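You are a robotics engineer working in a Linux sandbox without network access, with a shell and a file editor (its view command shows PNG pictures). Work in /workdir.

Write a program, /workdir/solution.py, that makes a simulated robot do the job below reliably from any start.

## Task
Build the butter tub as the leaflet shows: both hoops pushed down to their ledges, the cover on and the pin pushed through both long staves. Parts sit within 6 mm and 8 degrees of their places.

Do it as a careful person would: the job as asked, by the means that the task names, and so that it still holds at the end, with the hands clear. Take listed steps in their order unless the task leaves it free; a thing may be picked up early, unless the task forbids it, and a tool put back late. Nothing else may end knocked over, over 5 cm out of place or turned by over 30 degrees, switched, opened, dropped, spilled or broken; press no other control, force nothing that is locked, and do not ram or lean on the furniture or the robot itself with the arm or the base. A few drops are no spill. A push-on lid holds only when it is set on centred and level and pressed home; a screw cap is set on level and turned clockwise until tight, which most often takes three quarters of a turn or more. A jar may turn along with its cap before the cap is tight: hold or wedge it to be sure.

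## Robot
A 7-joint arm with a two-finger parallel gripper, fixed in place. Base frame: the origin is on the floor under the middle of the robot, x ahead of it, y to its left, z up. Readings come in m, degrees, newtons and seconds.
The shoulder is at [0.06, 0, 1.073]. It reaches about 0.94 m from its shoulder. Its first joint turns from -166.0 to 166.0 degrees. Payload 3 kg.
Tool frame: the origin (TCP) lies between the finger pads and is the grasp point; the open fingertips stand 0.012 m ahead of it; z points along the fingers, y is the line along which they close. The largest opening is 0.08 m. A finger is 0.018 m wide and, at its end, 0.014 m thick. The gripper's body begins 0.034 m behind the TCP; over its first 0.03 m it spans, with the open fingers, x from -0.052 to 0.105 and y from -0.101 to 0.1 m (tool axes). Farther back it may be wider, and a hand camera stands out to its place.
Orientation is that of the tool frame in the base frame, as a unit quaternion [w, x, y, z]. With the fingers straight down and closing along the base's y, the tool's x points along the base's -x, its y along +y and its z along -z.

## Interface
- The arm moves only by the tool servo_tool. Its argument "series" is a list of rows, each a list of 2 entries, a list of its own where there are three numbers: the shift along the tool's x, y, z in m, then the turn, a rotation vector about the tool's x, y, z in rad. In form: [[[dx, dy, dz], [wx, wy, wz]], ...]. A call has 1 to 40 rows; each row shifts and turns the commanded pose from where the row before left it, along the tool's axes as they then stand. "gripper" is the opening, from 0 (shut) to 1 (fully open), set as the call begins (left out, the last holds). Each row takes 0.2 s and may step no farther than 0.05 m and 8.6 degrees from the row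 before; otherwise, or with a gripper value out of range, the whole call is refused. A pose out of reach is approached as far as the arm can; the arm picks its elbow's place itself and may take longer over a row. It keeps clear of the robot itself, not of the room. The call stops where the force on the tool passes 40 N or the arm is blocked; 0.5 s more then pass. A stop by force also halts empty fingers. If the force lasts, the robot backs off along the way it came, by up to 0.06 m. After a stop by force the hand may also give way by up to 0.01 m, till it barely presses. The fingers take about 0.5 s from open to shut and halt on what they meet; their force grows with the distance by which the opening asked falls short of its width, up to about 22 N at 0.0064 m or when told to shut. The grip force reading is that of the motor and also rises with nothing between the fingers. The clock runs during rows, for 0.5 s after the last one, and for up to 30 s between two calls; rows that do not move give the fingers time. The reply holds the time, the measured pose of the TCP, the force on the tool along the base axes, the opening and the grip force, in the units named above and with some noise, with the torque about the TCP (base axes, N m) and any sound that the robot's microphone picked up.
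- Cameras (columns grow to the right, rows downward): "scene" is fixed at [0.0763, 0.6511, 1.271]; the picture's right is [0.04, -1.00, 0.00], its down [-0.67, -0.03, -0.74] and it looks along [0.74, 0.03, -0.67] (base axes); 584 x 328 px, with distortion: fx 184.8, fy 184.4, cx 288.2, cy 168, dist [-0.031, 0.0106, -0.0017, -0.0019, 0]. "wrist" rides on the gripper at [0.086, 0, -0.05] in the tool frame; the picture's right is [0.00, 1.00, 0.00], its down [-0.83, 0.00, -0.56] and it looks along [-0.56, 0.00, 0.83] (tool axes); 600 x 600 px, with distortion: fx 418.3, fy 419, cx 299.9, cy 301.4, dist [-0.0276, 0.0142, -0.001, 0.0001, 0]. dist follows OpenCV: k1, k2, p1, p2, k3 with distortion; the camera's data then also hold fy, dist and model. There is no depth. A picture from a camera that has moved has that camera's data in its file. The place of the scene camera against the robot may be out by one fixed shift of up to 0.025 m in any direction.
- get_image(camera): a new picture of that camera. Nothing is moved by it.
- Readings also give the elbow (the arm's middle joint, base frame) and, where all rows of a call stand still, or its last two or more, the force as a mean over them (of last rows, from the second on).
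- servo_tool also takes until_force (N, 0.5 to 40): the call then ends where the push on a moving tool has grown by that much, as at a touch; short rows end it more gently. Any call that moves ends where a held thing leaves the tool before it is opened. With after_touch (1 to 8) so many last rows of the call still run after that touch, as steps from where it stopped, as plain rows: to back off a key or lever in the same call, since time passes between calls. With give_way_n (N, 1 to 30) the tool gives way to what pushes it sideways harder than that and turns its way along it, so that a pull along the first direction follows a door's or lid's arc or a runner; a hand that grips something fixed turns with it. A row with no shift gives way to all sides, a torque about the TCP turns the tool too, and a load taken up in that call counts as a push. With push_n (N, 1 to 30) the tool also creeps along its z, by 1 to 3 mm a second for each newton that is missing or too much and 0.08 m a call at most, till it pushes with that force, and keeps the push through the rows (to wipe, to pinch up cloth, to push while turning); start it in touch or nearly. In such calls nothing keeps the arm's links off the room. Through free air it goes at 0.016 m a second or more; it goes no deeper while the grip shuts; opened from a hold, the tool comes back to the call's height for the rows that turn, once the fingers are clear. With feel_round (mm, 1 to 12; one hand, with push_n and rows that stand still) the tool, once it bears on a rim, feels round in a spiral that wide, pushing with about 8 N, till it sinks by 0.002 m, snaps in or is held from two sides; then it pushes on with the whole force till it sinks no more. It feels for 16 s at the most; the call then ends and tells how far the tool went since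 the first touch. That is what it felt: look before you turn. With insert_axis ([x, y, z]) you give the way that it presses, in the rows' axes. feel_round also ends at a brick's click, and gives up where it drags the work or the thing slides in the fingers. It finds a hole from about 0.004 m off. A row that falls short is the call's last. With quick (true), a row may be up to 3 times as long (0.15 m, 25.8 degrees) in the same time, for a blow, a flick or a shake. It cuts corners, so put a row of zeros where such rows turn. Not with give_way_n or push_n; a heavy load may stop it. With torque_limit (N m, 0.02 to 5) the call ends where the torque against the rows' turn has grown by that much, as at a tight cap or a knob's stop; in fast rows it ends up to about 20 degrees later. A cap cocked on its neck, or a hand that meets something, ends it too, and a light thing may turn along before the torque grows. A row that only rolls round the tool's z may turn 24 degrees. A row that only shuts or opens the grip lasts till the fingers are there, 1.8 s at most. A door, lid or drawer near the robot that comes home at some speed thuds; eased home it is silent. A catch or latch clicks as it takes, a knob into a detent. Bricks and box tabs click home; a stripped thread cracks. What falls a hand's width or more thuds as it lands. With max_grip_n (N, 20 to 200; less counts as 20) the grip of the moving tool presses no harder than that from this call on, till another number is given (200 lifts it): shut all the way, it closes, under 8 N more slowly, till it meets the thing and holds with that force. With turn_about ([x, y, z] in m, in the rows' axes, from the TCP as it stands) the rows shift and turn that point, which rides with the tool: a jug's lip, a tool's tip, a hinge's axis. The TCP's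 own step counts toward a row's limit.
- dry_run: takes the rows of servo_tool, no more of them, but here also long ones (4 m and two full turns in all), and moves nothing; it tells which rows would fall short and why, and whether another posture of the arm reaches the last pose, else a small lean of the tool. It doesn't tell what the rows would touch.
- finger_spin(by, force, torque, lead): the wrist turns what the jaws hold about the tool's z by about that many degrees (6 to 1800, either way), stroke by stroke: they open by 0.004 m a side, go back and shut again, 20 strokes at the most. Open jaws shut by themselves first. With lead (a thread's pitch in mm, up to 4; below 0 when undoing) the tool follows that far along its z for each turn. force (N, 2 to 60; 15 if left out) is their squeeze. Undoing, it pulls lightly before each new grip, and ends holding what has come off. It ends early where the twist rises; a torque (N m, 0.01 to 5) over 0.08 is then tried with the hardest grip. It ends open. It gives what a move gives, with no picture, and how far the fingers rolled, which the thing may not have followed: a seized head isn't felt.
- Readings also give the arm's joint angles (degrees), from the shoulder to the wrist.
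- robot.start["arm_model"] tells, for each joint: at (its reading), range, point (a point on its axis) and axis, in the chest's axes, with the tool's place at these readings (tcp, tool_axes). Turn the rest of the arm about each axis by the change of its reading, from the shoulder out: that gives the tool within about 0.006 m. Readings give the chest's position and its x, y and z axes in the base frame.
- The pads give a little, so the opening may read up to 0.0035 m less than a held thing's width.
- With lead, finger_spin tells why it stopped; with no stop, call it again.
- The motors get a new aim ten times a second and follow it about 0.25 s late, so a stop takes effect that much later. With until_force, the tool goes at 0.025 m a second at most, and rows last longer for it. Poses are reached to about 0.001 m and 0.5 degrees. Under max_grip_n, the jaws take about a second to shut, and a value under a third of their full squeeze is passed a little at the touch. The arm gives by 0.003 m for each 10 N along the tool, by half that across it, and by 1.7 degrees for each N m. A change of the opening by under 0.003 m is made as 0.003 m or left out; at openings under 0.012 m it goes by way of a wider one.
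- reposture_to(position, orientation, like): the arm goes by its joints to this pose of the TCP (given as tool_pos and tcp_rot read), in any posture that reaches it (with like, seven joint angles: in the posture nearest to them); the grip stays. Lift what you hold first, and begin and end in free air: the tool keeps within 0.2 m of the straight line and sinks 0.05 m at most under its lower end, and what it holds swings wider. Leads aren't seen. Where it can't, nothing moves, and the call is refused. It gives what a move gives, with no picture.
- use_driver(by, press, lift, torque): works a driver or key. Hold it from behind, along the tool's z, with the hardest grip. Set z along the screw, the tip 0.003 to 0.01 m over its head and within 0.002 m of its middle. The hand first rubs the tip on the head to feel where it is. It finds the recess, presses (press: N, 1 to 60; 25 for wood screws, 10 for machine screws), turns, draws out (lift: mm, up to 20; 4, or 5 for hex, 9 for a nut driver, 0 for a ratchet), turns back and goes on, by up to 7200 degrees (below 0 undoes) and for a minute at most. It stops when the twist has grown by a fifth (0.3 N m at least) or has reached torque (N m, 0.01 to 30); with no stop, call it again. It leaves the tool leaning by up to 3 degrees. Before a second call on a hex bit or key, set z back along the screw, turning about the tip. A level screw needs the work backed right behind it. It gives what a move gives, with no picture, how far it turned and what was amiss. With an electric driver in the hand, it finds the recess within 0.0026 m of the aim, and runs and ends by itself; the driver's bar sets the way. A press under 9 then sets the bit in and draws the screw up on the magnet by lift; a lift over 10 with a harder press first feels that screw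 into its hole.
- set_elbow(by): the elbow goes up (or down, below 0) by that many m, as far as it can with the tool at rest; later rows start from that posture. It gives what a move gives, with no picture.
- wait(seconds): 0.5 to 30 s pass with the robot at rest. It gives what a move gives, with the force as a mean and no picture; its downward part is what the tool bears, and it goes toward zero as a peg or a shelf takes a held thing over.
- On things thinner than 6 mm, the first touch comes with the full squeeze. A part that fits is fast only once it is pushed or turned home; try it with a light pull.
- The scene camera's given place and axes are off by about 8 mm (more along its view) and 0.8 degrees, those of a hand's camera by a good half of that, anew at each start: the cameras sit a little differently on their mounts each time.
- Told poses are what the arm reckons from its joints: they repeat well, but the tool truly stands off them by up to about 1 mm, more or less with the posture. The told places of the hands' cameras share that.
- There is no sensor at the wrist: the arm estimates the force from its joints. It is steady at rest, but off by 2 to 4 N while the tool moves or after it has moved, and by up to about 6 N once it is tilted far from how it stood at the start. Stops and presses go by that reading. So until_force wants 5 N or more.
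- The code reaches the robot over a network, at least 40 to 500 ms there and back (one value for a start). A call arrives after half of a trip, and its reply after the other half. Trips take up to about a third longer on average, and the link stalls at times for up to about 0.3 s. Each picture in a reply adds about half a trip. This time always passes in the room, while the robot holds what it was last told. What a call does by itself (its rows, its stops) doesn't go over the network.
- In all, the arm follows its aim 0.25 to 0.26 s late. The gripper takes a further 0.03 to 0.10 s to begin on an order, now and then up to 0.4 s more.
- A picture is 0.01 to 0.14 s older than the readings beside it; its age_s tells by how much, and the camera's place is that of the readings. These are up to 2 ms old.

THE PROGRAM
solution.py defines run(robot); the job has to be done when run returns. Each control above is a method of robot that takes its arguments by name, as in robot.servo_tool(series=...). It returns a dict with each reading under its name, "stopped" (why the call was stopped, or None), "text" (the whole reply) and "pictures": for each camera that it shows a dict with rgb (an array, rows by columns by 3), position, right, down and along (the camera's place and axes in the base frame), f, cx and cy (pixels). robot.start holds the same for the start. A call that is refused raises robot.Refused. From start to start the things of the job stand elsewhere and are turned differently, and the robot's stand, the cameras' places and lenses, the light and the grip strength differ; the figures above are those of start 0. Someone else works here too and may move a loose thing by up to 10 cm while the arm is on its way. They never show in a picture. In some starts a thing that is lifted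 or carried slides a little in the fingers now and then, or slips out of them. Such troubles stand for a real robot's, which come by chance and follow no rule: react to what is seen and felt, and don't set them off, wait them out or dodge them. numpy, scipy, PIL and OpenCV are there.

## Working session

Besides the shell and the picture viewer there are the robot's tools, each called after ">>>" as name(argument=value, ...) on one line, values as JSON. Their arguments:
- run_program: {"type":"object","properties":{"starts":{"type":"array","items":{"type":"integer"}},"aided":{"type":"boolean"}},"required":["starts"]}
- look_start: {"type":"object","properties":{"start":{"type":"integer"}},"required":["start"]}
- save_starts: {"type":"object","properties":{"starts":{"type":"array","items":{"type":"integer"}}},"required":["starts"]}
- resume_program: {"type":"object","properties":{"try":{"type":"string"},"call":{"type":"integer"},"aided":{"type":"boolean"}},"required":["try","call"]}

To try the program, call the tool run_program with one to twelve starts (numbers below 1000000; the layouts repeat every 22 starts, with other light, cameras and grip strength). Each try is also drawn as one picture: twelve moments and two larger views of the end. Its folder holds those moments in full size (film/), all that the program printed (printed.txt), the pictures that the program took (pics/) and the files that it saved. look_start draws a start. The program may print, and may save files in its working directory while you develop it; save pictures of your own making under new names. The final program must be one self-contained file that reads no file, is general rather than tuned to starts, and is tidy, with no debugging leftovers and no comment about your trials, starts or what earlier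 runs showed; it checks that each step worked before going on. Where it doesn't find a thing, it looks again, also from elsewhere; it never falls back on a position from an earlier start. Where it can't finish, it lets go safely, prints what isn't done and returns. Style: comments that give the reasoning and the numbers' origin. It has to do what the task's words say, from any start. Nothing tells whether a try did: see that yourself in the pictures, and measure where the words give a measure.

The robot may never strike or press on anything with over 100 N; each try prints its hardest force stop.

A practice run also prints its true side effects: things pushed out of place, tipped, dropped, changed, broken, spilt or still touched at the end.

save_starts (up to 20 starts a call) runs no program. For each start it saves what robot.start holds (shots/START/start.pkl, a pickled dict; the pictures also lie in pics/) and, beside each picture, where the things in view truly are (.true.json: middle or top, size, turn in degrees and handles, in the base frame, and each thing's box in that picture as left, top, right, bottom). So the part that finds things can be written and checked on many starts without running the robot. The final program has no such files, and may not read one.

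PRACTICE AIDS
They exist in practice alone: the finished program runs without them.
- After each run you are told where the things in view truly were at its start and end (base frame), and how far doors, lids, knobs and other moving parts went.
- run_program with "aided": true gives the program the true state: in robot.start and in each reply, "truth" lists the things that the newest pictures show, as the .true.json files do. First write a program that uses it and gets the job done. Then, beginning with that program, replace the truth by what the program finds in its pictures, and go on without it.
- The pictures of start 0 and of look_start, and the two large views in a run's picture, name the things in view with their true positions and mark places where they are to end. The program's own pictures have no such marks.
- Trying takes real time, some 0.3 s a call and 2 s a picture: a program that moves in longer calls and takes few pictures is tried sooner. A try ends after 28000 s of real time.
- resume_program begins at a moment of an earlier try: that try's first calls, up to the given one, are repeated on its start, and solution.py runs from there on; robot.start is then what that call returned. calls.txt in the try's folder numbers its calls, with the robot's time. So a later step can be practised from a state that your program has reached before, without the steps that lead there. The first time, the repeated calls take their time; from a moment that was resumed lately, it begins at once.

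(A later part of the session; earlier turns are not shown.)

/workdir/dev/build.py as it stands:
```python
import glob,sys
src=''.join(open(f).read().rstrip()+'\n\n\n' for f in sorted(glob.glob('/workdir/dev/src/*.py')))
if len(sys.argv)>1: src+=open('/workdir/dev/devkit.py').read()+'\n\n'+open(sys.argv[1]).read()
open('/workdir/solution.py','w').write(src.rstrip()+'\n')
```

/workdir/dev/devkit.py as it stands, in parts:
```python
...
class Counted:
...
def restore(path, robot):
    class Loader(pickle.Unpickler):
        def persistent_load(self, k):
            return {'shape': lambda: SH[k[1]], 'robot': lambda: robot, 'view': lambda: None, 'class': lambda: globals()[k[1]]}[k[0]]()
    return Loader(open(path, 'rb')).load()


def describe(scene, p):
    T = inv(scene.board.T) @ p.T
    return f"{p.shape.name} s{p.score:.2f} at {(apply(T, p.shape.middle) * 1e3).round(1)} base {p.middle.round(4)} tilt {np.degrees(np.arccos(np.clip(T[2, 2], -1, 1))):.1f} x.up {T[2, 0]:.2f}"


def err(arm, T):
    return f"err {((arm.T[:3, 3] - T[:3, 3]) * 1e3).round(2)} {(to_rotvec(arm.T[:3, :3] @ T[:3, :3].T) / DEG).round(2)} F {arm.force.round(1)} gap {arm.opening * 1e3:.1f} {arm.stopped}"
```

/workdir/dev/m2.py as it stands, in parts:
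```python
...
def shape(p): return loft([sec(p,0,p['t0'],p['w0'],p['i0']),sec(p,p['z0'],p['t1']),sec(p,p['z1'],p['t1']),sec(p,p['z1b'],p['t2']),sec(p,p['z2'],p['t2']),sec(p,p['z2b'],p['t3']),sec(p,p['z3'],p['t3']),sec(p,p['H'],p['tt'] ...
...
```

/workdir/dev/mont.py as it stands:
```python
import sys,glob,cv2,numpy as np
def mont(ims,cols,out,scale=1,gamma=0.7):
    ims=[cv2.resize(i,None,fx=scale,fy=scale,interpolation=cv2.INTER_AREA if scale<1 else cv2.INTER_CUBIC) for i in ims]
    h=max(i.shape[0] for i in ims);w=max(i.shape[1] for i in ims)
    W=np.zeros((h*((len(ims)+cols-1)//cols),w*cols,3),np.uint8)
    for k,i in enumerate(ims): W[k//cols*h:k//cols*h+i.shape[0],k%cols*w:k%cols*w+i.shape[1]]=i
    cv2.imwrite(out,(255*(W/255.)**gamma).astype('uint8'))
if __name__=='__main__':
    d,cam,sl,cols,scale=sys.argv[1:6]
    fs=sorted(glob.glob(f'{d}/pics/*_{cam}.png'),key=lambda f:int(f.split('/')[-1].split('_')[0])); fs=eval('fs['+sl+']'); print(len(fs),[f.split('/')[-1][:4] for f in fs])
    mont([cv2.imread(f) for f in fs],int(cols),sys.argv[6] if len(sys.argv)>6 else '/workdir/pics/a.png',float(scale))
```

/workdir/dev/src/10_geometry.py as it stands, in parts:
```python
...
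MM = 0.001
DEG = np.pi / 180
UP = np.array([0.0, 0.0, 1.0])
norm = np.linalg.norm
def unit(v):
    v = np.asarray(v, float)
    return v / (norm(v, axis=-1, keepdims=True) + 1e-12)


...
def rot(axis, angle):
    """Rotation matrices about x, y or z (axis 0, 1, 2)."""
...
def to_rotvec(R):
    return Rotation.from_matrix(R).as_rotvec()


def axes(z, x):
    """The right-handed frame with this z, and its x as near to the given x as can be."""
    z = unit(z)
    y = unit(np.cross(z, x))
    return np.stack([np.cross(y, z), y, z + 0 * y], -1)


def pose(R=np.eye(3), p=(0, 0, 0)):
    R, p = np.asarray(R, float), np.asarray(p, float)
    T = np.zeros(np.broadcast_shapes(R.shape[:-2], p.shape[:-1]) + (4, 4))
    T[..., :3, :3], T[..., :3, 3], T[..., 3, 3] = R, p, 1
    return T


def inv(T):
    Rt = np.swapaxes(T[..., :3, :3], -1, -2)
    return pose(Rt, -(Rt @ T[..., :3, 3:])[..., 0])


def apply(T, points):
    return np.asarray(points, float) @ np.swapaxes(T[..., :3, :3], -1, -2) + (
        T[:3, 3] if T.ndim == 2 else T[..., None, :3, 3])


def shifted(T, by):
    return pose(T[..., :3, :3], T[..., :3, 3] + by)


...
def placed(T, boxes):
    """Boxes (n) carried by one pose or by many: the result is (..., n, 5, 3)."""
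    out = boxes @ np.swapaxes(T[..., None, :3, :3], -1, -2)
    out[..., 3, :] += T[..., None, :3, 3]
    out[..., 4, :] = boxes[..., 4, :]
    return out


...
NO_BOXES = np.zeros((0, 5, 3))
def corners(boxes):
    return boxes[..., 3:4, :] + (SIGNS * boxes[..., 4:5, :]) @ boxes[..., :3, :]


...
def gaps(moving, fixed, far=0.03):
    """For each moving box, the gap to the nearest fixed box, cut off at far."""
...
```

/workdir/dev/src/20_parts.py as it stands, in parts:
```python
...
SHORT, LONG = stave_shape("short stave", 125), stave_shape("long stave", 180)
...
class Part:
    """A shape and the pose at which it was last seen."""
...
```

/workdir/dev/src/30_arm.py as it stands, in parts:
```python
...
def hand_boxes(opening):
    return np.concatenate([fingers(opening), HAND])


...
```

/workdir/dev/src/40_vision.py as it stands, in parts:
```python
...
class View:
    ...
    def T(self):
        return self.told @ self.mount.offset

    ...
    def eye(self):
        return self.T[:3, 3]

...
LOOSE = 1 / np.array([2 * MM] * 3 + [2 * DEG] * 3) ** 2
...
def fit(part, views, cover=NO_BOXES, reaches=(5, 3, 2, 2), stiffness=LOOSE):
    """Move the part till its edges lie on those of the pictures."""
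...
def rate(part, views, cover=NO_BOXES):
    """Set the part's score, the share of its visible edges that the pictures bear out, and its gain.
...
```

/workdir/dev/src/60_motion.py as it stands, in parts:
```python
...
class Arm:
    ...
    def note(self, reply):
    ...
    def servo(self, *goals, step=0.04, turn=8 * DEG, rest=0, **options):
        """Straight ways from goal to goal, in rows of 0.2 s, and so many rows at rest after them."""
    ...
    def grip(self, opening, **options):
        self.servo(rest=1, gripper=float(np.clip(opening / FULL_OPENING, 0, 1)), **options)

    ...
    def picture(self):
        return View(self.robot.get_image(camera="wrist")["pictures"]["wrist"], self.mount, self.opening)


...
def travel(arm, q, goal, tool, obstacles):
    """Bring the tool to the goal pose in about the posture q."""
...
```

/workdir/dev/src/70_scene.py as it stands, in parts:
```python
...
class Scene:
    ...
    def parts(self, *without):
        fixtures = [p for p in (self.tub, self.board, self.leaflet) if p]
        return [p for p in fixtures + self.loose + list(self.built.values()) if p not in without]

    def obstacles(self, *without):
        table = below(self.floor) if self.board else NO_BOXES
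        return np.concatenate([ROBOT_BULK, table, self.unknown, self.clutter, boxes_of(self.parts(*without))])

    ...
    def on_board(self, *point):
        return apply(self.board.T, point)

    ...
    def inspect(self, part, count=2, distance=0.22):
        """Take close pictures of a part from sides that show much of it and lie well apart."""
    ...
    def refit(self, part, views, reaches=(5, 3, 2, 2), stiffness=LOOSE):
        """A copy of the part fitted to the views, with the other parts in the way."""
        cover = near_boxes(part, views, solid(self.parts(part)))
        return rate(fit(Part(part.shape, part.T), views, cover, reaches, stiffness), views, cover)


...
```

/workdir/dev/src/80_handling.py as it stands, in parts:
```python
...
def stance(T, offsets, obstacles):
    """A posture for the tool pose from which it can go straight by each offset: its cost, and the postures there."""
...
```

```bash
cd /workdir; cat runs/012*/printed.txt | head -50
```

```text
clutter [[0.4591 0.0766 0.0039]
 [0.405  0.0642 0.0112]] [[0.0368 0.003  0.014 ]
 [0.0413 0.003  0.0212]]
---- 50 76 2.5 short stave s0.90 at [ 128.2 -127.1    5.8] base [0.5949 0.1461 0.7353] tilt 94.0 x.up -0.99
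1 0.595908358482912 -2.063339166662844 8.026525023686379
-1 0.5955830519416639 -2.063339166662844 -17.53911406573106
pre err [ 0.81 -0.36  0.25] [ 0.11 -0.15  0.02] F [-0.2 -1.   0.2] gap 50.0 None
short stave s0.77 at [ 128.2 -127.     6. ] base [0.595  0.1461 0.7354] tilt 94.0 x.up -0.99
down err [-0.25  0.03  2.61] [-0.1  -0.31 -0.09] F [ 0.7 -0.3  1.6] gap 50.0 stopped in row 6: the force on the tool changed by as much as was asked; the commanded pose now lies on the row's line, as far along as the tool got
grip err [-0.25  0.03  2.71] [0.13 0.02 0.03] F [-0.4 -0.7  0.8] gap 37.8 None
closed in hand 0.42 [ 0.1416 -0.3894 -0.4578] [-0.1509  0.6892  1.7743] 0.0378 None
lift err [ 1.05 -0.07 -0.09] [0.1  0.12 0.05] F [ 0.1 -0.6 -1.8] gap 37.8 None
lifted in hand 0.42 [ 7.8418  2.4078 -7.8655] [ 2.4204 -0.5945  4.4629] 0.0378 None
turn err [ 1.85 -0.37  0.21] [0.05 0.72 0.13] F [-0.4 -0.1 -0.9] gap 37.8 None
turned in hand 0.51 [ 0.2868  0.4512 -0.8464] [-1.0754  0.1385  0.7489] 0.0378 None
back in hand 0.48 [ 0.0397  5.1804 -1.2517] [-5.5961 -0.3744 -5.0931] 0.0378 None
set err [0.85 0.13 2.41] [-0.04 -0.3   0.05] F [-0.3 -0.3  0.6] gap 37.8 stopped in row 4: the force on the tool changed by as much as was asked; the commanded pose now lies on the row's line, as far along as the tool got
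---- 50 76 -1 short stave s0.86 at [ 127.2 -125.6    6.4] base [0.5952 0.1478 0.7359] tilt 94.2 x.up -1.00
1 0.928995426252932 -6.808124685560581 -0.0460075634209441
-1 0.9290885152721637 -6.808124685560581 -14.042523806935728
pre err [-0.34  0.7   0.39] [-0.16  0.07 -0.13] F [0.3 0.3 0.5] gap 49.7 None
short stave s0.64 at [ 127.5 -125.8    7. ] base [0.5953 0.1474 0.7365] tilt 93.9 x.up -0.99
down err [-0.13 -0.09 -0.68] [-0.26 -0.02  0.05] F [-1.4 -1.3  1.5] gap 49.7 None
grip err [-0.03  0.11  3.02] [-0.02 -0.28 -0.03] F [-1.7 -1.4  6.6] gap 34.9 None
closed in hand 0.84 [ 0.0353 -0.2941  0.9815] [0.4131 0.0796 0.8526] 0.0349 None
lift err [ -0.53   0.21 -87.18] [-0.12  0.02 -0.01] F [-0.3 -0.4 -0.3] gap 0.0 stopped in row 2: the held thing left the tool; the commanded pose is now the measured one
lifted in hand 0.10 [ 2.2408 -4.322  -2.8359] [-10.4725  -2.8673  -7.3626] 0.0 stopped in row 2: the held thing left the tool; the commanded pose is now the measured one
turn err [-0.33  0.01  0.52] [0.03 0.16 0.11] F [-0.3 -0.3 -1.6] gap 0.0 None
turned in hand 0.14 [8.4051 0.1248 0.2386] [-0.1379 -6.8024  0.9914] 0.0 None
back in hand 0.08 [ 1.8491  1.4345 -6.8513] [ 1.9902 -1.479   5.2546] 0.0 None
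set err [-0.03 -0.19  4.72] [ 0.01 -0.05  0.03] F [-2.1 -0.4  1.9] gap 0.0 stopped in row 4: the force on the tool changed by as much as was asked; the commanded pose now lies on the row's line, as far along as the tool got
---- 50 105 2.5 short stave s0.08 at [ 127.4 -125.5    8.8] base [0.5954 0.1477 0.7383] tilt 89.3 x.up -1.00
1 0.7095759468906683 2.8294758836641396 20.455182675113157
-1 0.7102140157154113 2.8294758836641396 -0.29589353915700917
pre err [-0.27 -0.34 -0.28] [-0.27 -0.03 -0.36] F [-0.4  0.  -1.3] gap 49.7 None
short stave s0.04 at [ 127.2 -125.7    9. ] base [0.5952 0.1477 0.7385] tilt 89.5 x.up -1.00
down err [ 0.27 -0.33 -0.32] [-0.15 -0.    0.08] F [-0.3  0.2  0.9] gap 49.7 None
grip err [ 0.17 -0.43 -0.22] [-0.15 -0.    0.08] F [-0.3  0.2  0.9] gap 0.0 None
closed in hand 0.05 [14.6355  0.0908 -5.293 ] [ 4.389  -9.5786  6.0628] 0.0 None
lift err [-0.13 -0.63  0.18] [-0.18  0.1   0.09] F [-1.1 -1.3 -0.6] gap 0.0 None
lifted in hand 0.08 [-25.8      0.248   14.0842] [-6.6472 24.374  -4.5874] 0.0 None
turn err [-0.03 -0.13 -0.22] [-0.1   0.03  0.16] F [ 0.2 -0.5 -0.7] gap 0.0 None
turned in hand 0.22 [-11.8236   6.9359   0.4772] [8.2242 8.2947 3.0246] 0.0 None
back in hand 0.05 [ 5.109  -0.5153  8.4675] [-4.3655 -2.7592 -4.7871] 0.0 None
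set err [-0.23 -0.53 -4.32] [-0.15 -0.    0.08] F [-0.6 -0.2  1.8] gap 0.0 None
---- 90 76 2 short stave s0.07 at [ 128.  -125.    10.5] base [0.5962 0.1477 0.74  ] tilt 87.8 x.up -1.00
1 0.0045057860747233155 5.308445561013638 22.409100210732937
-1 0.0025541377510454404 5.308445561013638 22.409100210732937
pre err [0.3  0.37 0.5 ] [-0.07  0.26  0.18] F [ 0.7  0.1 -0.1] gap 50.0 None
short stave s0.05 at [ 127.9 -125.    10.7] base [0.5962 0.1478 0.7402] tilt 87.8 x.up -1.00
```

```bash
cd /workdir; python3 dev/mont.py runs/012_start113 wrist 2:12 4 0.65; ls runs/012_start113/pics | head -30
```

```text
10 ['113_', '119_', '123_', '125_', '127_', '130_', '137_', '140_', '144_', '147_']
105_wrist.json
105_wrist.png
110_wrist.json
110_wrist.png
113_wrist.json
113_wrist.png
119_wrist.json
119_wrist.png
123_wrist.json
123_wrist.png
125_wrist.json
125_wrist.png
127_wrist.json
127_wrist.png
130_wrist.json
130_wrist.png
137_wrist.json
137_wrist.png
140_wrist.json
140_wrist.png
144_wrist.json
144_wrist.png
147_wrist.json
147_wrist.png
149_wrist.json
149_wrist.png
151_wrist.json
151_wrist.png
154_wrist.json
154_wrist.png
```

View /workdir/pics/a.png

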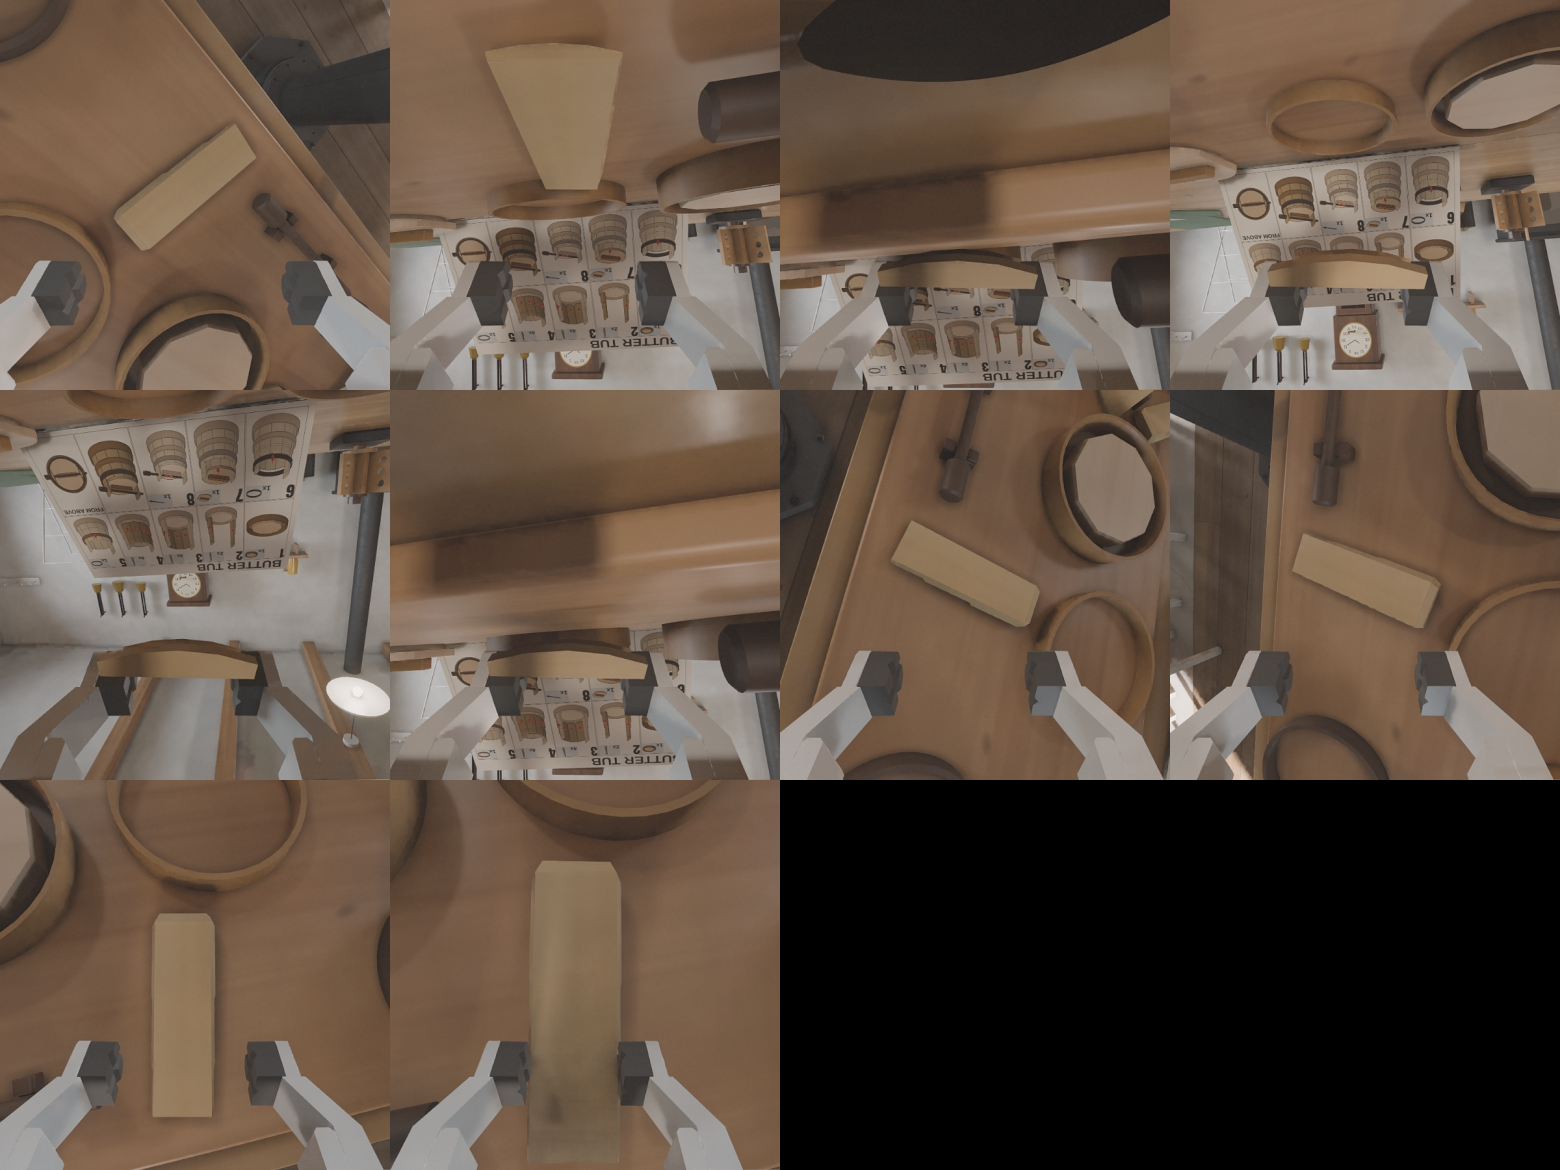

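```bash
cd /workdir/dev; cat >> lib.py <<'EOF'
exec(compile(open('/workdir/dev/devkit.py').read(),'devkit','exec'))
EOF
cat > t.py <<'EOF'
from lib import *
import lib
scene=restore('/workdir/runs/010_start113/cp_88.pkl',None)
part = min(scene.loose, key=lambda p: norm(p.middle - scene.on_board(0.128, -0.126, 0.006)))
print(inv(scene.board.T)@part.T)
for angle, z, x, bite in ((50, 76, 8, 2.5), (50, 76, 8, -1),(90,76,8,2)):
    way = np.array([np.sin(angle * DEG), 0, -np.cos(angle * DEG)])
    short_by = (12 * way[0] + 9 * abs(way[2]) - bite) / way[0]
    G = pose(axes(way, np.cross((0, 1, 0), way)), (np.array((x, 0, z)) - short_by * way) * MM)
    B=placed(part.T@G,hand_boxes(0.05))
    print(apply(inv(scene.board.T),corners(B[:6]))[...,2].min(1)*1e3)
    for p in scene.parts(part):
        g=gaps(B,p.boxes)
        if g.min()<0.01: print(p.shape.name,g*1e3)
EOF
python3 t.py
```

```text
[[-0.0575  0.9808 -0.1861  0.1402]
 [ 0.0809 -0.1812 -0.9801 -0.0657]
 [-0.9951 -0.0714 -0.069   0.0175]
 [ 0.      0.      0.      1.    ]]
[ 2.9139 11.1829 18.7595 -1.6551  6.3283 13.2624]
board [ 2.9139 11.1829 18.7595 -1.6551  6.3283 13.2624  8.7913 30.     13.5454 30.     30.     30.    ]
pin [13.1066  8.1684 -1.5097 30.     30.     30.      7.7716 30.     30.     30.     30.     30.    ]
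[ 6.1941 14.4631 22.0397  1.6251  9.6085 16.5426]
board [ 6.1941 14.4631 22.0397  1.6251  9.6085 16.5426 12.0378 30.     17.7562 30.     30.     30.    ]
pin [12.7542  7.8161 -1.5097 30.     30.     30.     12.3405 30.     30.     30.     30.     30.    ]
[ 3.4563 15.3626 27.1999 -1.1127 10.508  21.7028]
board [ 3.4563 15.3626 27.1999 -1.1127 10.508  21.7028 29.9579 30.     30.     30.     30.     30.    ]
pin [16.9266 13.7521  8.1993 30.     30.     30.     24.215  30.     30.     30.     30.     30.    ]
```

```bash
cd /workdir/dev; cat > ex/e3.py <<'EOF'
def run(robot):
    robot = Counted(robot, 88)
    scene = restore('/workdir/runs/010_start113/cp_88.pkl', robot); scene.views = []
    scene.clutter = NO_BOXES
    arm = scene.arm; arm.aim = np.eye(4); arm.note(robot.start)
    part = min(scene.loose, key=lambda p: norm(p.middle - scene.on_board(0.128, -0.126, 0.006)))
    home = pose(scene.board.T[:3, :3] @ rot(2, -90 * DEG) @ rot(1, 94 * DEG), scene.on_board(0.19, -0.07, 0.0175))
    print(inv(scene.board.T) @ home)
    for angle, z, x in ((90, 76, 8), (60, 76, 8), (50, 66, 8), (50, 105, 5.2), (50, 20, 10.9), (70, 105, 5.2), (45, 40, 10.9), (90, 105, 5.2)):
        views = scene.inspect(part)
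        new = scene.refit(part, views, (8, 5, 3, 2, 2)); print('----', angle, z, describe(scene, new)); part.T = new.T
        if new.score < 0.5: break
        side = unit(np.cross(part.T[:3, 2], UP)); frame = pose(axes(part.T[:3, 2], np.cross(side, part.T[:3, 2]) * np.sign(np.cross(side, part.T[:3, 2]) @ part.T[:3, 0])), apply(part.T, (x * MM, 0, z * MM)))
        way = np.array([np.sin(angle * DEG), 0, -np.cos(angle * DEG)])
        short_by = (12 * way[0] + 9 * abs(way[2]) - 2) / way[0]
        Ts = [frame @ pose(axes(way, s * np.cross((0, 1, 0), way)), -short_by * way * MM) for s in (1, -1)]
        T = max(Ts, key=lambda T: -T[:3, 0] @ part.T[:3, 2])
        room = gaps(placed(T, hand_boxes(0.05)), scene.obstacles(part))
        c, qs = stance(T, [0.06 * UP], scene.obstacles(part)); print('room', room[:6].min() * 1e3, room[6:].min() * 1e3)
        arm.grip(0.05)
        travel(arm, qs[0], shifted(T, 0.06 * UP), hand_boxes(0.05), scene.obstacles())
        arm.servo(shifted(T, 0.01 * UP)); arm.servo(shifted(T, -0.008 * UP), step=0.003, until_force=6); print('down', err(arm, T)[:70])
        arm.grip(0); print('grip', err(arm, T))
        H = inv(arm.T) @ new.T; G = arm.T
        def inhand(tag):
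            v = arm.picture(); held = Part(SHORT, arm.T @ H)
            fit(held, [v], reaches=(12, 8, 5, 3, 2, 2), stiffness=LOOSE / 4); rate(held, [v]); H2 = inv(arm.T) @ held.T
            print(tag, 'in hand %.2f' % held.score, (((H2 - H) @ inv(H))[:3, 3] * 1e3).round(1), (to_rotvec(H2[:3, :3] @ H[:3, :3].T) / DEG).round(1), arm.opening, arm.stopped)
            return H2
        inhand('closed')
        U = shifted(T, 0.15 * UP)
        arm.servo(U); inhand('lifted')
        V = U @ pose(rot(1, 30 * DEG * np.sign(U[2, 0] + 1e-3)))
        arm.servo(V, rest=10); H2 = inhand('turned')
        T = home @ inv(H2)
        arm.servo(U, shifted(T, 0.03 * UP), shifted(T, 0.01 * UP)); inhand('back')
        arm.servo(shifted(T, -0.004 * UP), step=0.004, until_force=6); print('set', err(arm, T)[:70])
        arm.grip(0.05)
        arm.servo(shifted(T, 0.06 * UP))
        part.T = home
    part = min(scene.loose, key=lambda p: norm(p.middle - scene.on_board(-0.112, -0.01, 0.062)))
    T = part.T @ pose(axes(-UP, (0, 1, 0)), (0.004, 0, 0.123))
    c, qs = stance(T, [0.06 * UP], scene.obstacles(part))
    arm.grip(0.02)
    travel(arm, qs[0], shifted(T, 0.06 * UP), hand_boxes(0.02), scene.obstacles())
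    arm.servo(T); arm.grip(0)
    for k in range(1, 8):
        P = shifted(T, -0.0015 * k * UP); arm.servo(P, rest=2); print(k, err(arm, T))
    arm.servo(T); arm.grip(0.02); arm.servo(shifted(T, 0.06 * UP))
EOF
python3 build.py ex/e3.py
```

```text
(no output)
```

>>> resume_program(try="010_start113", call=88, aided=true)

```text
start 113: the program ran to its end; ended at 345 s after 199 calls; force stops 1, the hardest at 41 N; side effects: none; picture: runs/013_start113/film.png
truly, at the start (base frame, m): long stave middle [0.12, 0.554, 0.728], turned -74.0 degrees; short stave middle [0.595, 0.145, 0.736], turned 82.0 degrees; short stave middle [0.556, 0.49, 0.736], turned -47.0 degrees; short stave middle [0.513, 0.538, 0.792], turned -118.0 degrees; short stave middle [0.318, 0.474, 0.755], turned 45.0 degrees; long stave middle [0.235, 0.499, 0.756], turned 88.0 degrees; short stave middle [0.357, 0.427, 0.754], turned -139.0 degrees; short stave middle [0.508, 0.397, 0.792], turned -92.0 degrees; short stave middle [0.421, 0.641, 0.736], turned -131.0 degrees; short stave middle [0.28, 0.642, 0.73], turned -35.0 degrees; light hoop middle [0.735, 0.219, 0.738], turned -45.0 degrees; dark hoop middle [0.736, -0.011, 0.738], turned 34.0 degrees; tub cover middle [0.931, 0.09, 0.746], turned 139.0 degrees; locking pin middle [0.471, 0.222, 0.747], turned -45.0 degrees; stave board middle [0.559, 0.29, 0.736], turned -45.0 degrees; tub bottom middle [0.594, 0.325, 0.744], turned -45.0 degrees
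truly, at the end (base frame, m): long stave middle [0.117, 0.556, 0.727], turned -76.0 degrees; short stave middle [0.556, 0.49, 0.736], turned -47.0 degrees; short stave middle [0.513, 0.538, 0.792], turned -118.0 degrees; short stave middle [0.318, 0.474, 0.755], turned 45.0 degrees; long stave middle [0.235, 0.499, 0.756], turned 89.0 degrees; short stave middle [0.357, 0.428, 0.753], turned -127.0 degrees; short stave middle [0.509, 0.4, 0.793], turned -91.0 degrees; short stave middle [0.421, 0.642, 0.736], turned -131.0 degrees; short stave middle [0.28, 0.642, 0.729], turned -35.0 degrees; locking pin middle [0.471, 0.222, 0.747], turned -45.0 degrees; stave board middle [0.559, 0.29, 0.736], turned -45.0 degrees; tub bottom middle [0.594, 0.325, 0.744], turned -45.0 degrees; butter tub leaflet middle [0.944, 0.356, 0.853], turned -49.0 degrees
0.38 -0.24 -0.83] [-0.14  0.2   0.08] F [0.2 0.1 1.8] gap 50.4 s
grip err [ 0.38 -0.24 -0.83] [-0.14  0.2   0.08] F [0.5 0.3 1.1] gap 36.7 None
closed in hand 0.89 [ 0.9 -0.1 -0.8] [ 0.1 -0.3  0.1] 0.0367 None
lifted in hand 0.90 [ 1.5 -0.6 -1.4] [ 0.  -0.5  0.1] 0.0367 None
turned in hand 0.88 [ 0.9 -0.2 -0.8] [ 0.2 -0.6  0.1] 0.0367 None
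back in hand 0.87 [ 1.  -0.1 -1.2] [ 0.  -0.5  0. ] 0.0367 None
set err [-0.32  0.13  2.54] [ 0.2  -0.26 -0.23] F [ 1.5 -0.1  2. ] gap 36.
---- 45 40 short stave s0.80 at [ 189.9 -132.     6.5] base [0.635 0.099 0.736] tilt 94.4 x.up -0.99
room 1.526081331403653 5.813178768926098
down err [ 0.02 -0.51  2.46] [0.02 0.05 0.1 ] F [-1.3 -0.1  1.1] gap 50.0 s
grip err [0.12 0.29 2.36] [0.02 0.05 0.1 ] F [-0.5 -1.3  0.8] gap 40.3 None
closed in hand 0.89 [ 1.7  0.4 -1.5] [2.9 1.6 3.2] 0.0403 None
lifted in hand 0.89 [ 2.1  0.4 -1.6] [2.8 1.9 3.1] 0.0403 None
turned in hand 0.88 [ 1.5  0.4 -1.5] [3.  1.8 3.2] 0.0403 None
back in hand 0.84 [ 1.6  0.5 -1.1] [3.  1.7 3.3] 0.0403 None
set err [0.49 0.7  1.12] [ 0.02 -0.29 -0.38] F [-0.4 -0.1  3.1] gap 40.3 s
---- 90 105 short stave s0.85 at [ 189.6 -130.3    6.4] base [0.636  0.1004 0.7358] tilt 94.2 x.up -1.00
room 2.4155294864388126 23.149174118857214
down err [ 0.1   0.29 -1.49] [-0.16  0.13  0.03] F [-0.3  1.2  2. ] gap 50.
grip err [ 0.1   0.19 -1.49] [-0.16  0.13  0.03] F [-0.1  1.2  0.5] gap 37.1 None
closed in hand 0.97 [ 1.5 -0.2 -0.5] [-1.2  0.1 -0.7] 0.0371 None
lifted in hand 0.46 [ 0.7  0.7 -0.1] [5.  1.5 0. ] 0.0367 None
turned in hand 0.45 [1.1 0.6 0.2] [4.9 1.5 0.1] 0.0367 None
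back in hand 0.06 [ 0.5 -2.9  1.9] [ 4.  -5.4  5.3] 0.0 stopped in row 3: the held thing left the tool; the commanded pose is now the measured one
set err [-0.24  0.56  0.25] [ 0.28 -0.24 -0.15] F [ 0.9 -0.3  1.3] gap 0.0
1 err [0.19 0.23 0.04] [-0.12  0.12 -0.13] F [-0.8 -1.   4.4] gap 6.8 None
2 err [0.49 0.53 0.04] [-0.24  0.12 -0.13] F [-0.8 -1.3  6.4] gap 6.8 None
3 err [ 0.59  0.73 -0.06] [-0.01  0.   -0.13] F [-0.6 -2.  13.6] gap 6.8 None
4 err [ 1.39  0.93 -0.16] [ 0.21 -0.57  0.44] F [-1.8 -0.3 22.8] gap 6.8 None
5 err [ 1.19  1.03 -3.36] [ 0.32 -0.46  0.1 ] F [ 0.  -2.2 32.2] gap 7.2 None
6 err [ 1.99  1.93 -3.06] [ 0.21 -0.57 -0.36] F [-0.7 -2.2 40.8] gap 6.8 stopped in row 3: the force on the tool passed its limit at 41 N (the readings are from after the stop); the commanded pose is now the measured one
7 err [ 1.79  1.33 -3.16] [ 0.67 -0.58  0.33] F [ 2.   0.  15.3] gap 6.8 None
```

```bash
cd /workdir; cat runs/013*/printed.txt | head -52
```

```text
[[-0.      1.      0.      0.19  ]
 [ 0.0698 -0.     -0.9976 -0.07  ]
 [-0.9976  0.     -0.0698  0.0175]
 [ 0.      0.      0.      1.    ]]
---- 90 76 short stave s0.92 at [ 128.1 -126.9    6.3] base [0.5949 0.1463 0.7358] tilt 94.0 x.up -0.99
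room 1.7497898570992187 20.580851337267198
down err [-0.05 -0.04 -0.63] [ 0.07 -0.01 -0.01] F [ 0.6 -0.4  0.9] gap 50.
grip err [-0.15 -0.04 -0.63] [ 0.07 -0.01 -0.01] F [1.2 0.  0.7] gap 38.5 None
closed in hand 0.85 [-0.2 -0.5 -0.6] [1.5 0.1 0.4] 0.0385 None
lifted in hand 0.83 [-0.4 -0.8 -1.2] [1.4 0.1 0.4] 0.0385 None
turned in hand 0.86 [-0.4 -0.6 -0.8] [1.5 0.2 0.3] 0.0385 None
back in hand 0.84 [-0.3 -0.6 -0.7] [1.5 0.2 0.3] 0.0382 None
set err [0.62 0.48 3.88] [ 0.21  0.02 -0.04] F [0.2 0.1 1.9] gap 38.2 stop
---- 60 76 short stave s0.85 at [ 188.9 -131.     6.7] base [0.6351 0.1004 0.7361] tilt 94.3 x.up -0.99
room 1.9603824975857105 16.717966954489007
down err [ 0.29 -0.33 -0.81] [ 0.   -0.04 -0.13] F [ 0.  -1.2 -0.2] gap 50.
grip err [ 0.29 -0.33 -0.81] [ 0.   -0.04 -0.13] F [-0.  -1.2 -0.3] gap 38.5 None
closed in hand 0.84 [ 0.6 -0.2 -0.4] [-0.2 -0.4 -0.4] 0.0385 None
lifted in hand 0.89 [ 0.6 -0.2 -0.2] [-0.3 -0.5 -0.4] 0.0385 None
turned in hand 0.85 [ 0.8 -0.3 -0.3] [-0.3 -0.4 -0.3] 0.0385 None
back in hand 0.83 [ 0.8  0.  -0.4] [-0.1 -0.6 -0.4] 0.0385 None
set err [ 0.13 -0.31  3.47] [-0.28 -0.07  0.16] F [ 0.2 -1.1  1.7] gap 38.
---- 50 66 short stave s0.82 at [ 189.8 -132.2    6.3] base [0.6349 0.099  0.7358] tilt 94.2 x.up -0.99
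room 2.3110674859180556 10.463610187922713
down err [ 0.2   0.15 -1.55] [-0.   -0.04  0.17] F [-1.2 -0.5  2.2] gap 49.
grip err [ 0.2   0.15 -1.45] [-0.   -0.04  0.17] F [-0.6 -0.1  1.7] gap 38.9 None
closed in hand 0.78 [ 0.5 -0.3 -1. ] [ 0.2 -1.   0.6] 0.0389 None
lifted in hand 0.84 [ 1.4 -0.5 -1.2] [ 0.2 -1.   0.6] 0.0389 None
turned in hand 0.86 [ 0.6 -0.2 -1. ] [ 0.3 -1.   0.7] 0.0389 None
back in hand 0.84 [ 0.6 -0.3 -0.8] [ 0.6 -1.1  0.7] 0.0389 None
set err [0.1  0.05 2.83] [-0.03 -0.11 -0.08] F [-0.2 -0.1  2.7] gap 38.9 s
---- 50 105 short stave s0.78 at [ 189.3 -131.5    6.6] base [0.635  0.0998 0.736 ] tilt 94.0 x.up -1.00
room 2.6826793102512365 24.518712733795766
down err [ 0.48 -0.43 -2.12] [-0.06  0.01 -0.11] F [ 0.3 -1.1  0.3] gap 49.
grip err [ 0.18 -0.13 -2.02] [-0.06  0.01 -0.11] F [ 0.9 -0.3  0.8] gap 36.7 None
closed in hand 0.78 [ 0.3 -0.5 -0.5] [-0.1 -0.4  0.2] 0.0367 None
lifted in hand 0.84 [ 0.  -0.5 -0. ] [0.1 0.  0.3] 0.0367 None
turned in hand 0.82 [-0.3 -0.5 -0.1] [ 0.2 -0.2  0.4] 0.0367 None
back in hand 0.82 [ 0.2 -0.3 -0.5] [ 0.2 -0.3  0.4] 0.0367 None
set err [-0.77  0.5   1.9 ] [-0.03 -0.26  0.18] F [ 0.4 -1.3  2.1] gap 36.
---- 50 20 short stave s0.77 at [ 188.9 -131.8    6.7] base [0.6346 0.0999 0.7361] tilt 94.1 x.up -0.99
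room 3.1236520138570105 11.165118451763977
down err [-0.31 -0.68 -2.08] [ 0.01  0.34 -0.07] F [-0.7 -0.6  0.9] gap 49.
grip err [-0.41 -0.78 -1.98] [-0.14  0.43 -0.13] F [ 0.3 -0.9  0.2] gap 40.3 None
closed in hand 0.80 [ 0.1  1.5 -0.7] [ 6.5 -1.4  5.5] 0.0403 None
lifted in hand 0.62 [ 0.1  1.  -1.3] [4.2 1.4 3.3] 0.0403 None
turned in hand 0.82 [-0.1  1.3 -0.5] [ 6.4 -0.7  5.3] 0.0403 None
back in hand 0.80 [-0.6  0.9 -0.4] [ 6.3 -0.6  5.5] 0.0403 None
set err [-0.53  0.17  2.5 ] [0.42 0.06 0.28] F [-0.1  0.1  2.3] gap 40.3 s
---- 70 105 short stave s0.78 at [ 189.4 -131.8    6.3] base [0.6348 0.0995 0.7357] tilt 94.4 x.up -0.99
room 2.128340950095859 25.421698944349437
down err [ 0.38 -0.24 -0.83] [-0.14  0.2   0.08] F [0.2 0.1 1.8] gap 50.4 s
```

```bash
cd /workdir; python3 dev/mont.py runs/013_start113 wrist -4: 4 0.65
```

```text
4 ['299_', '301_', '304_', '306_']
```

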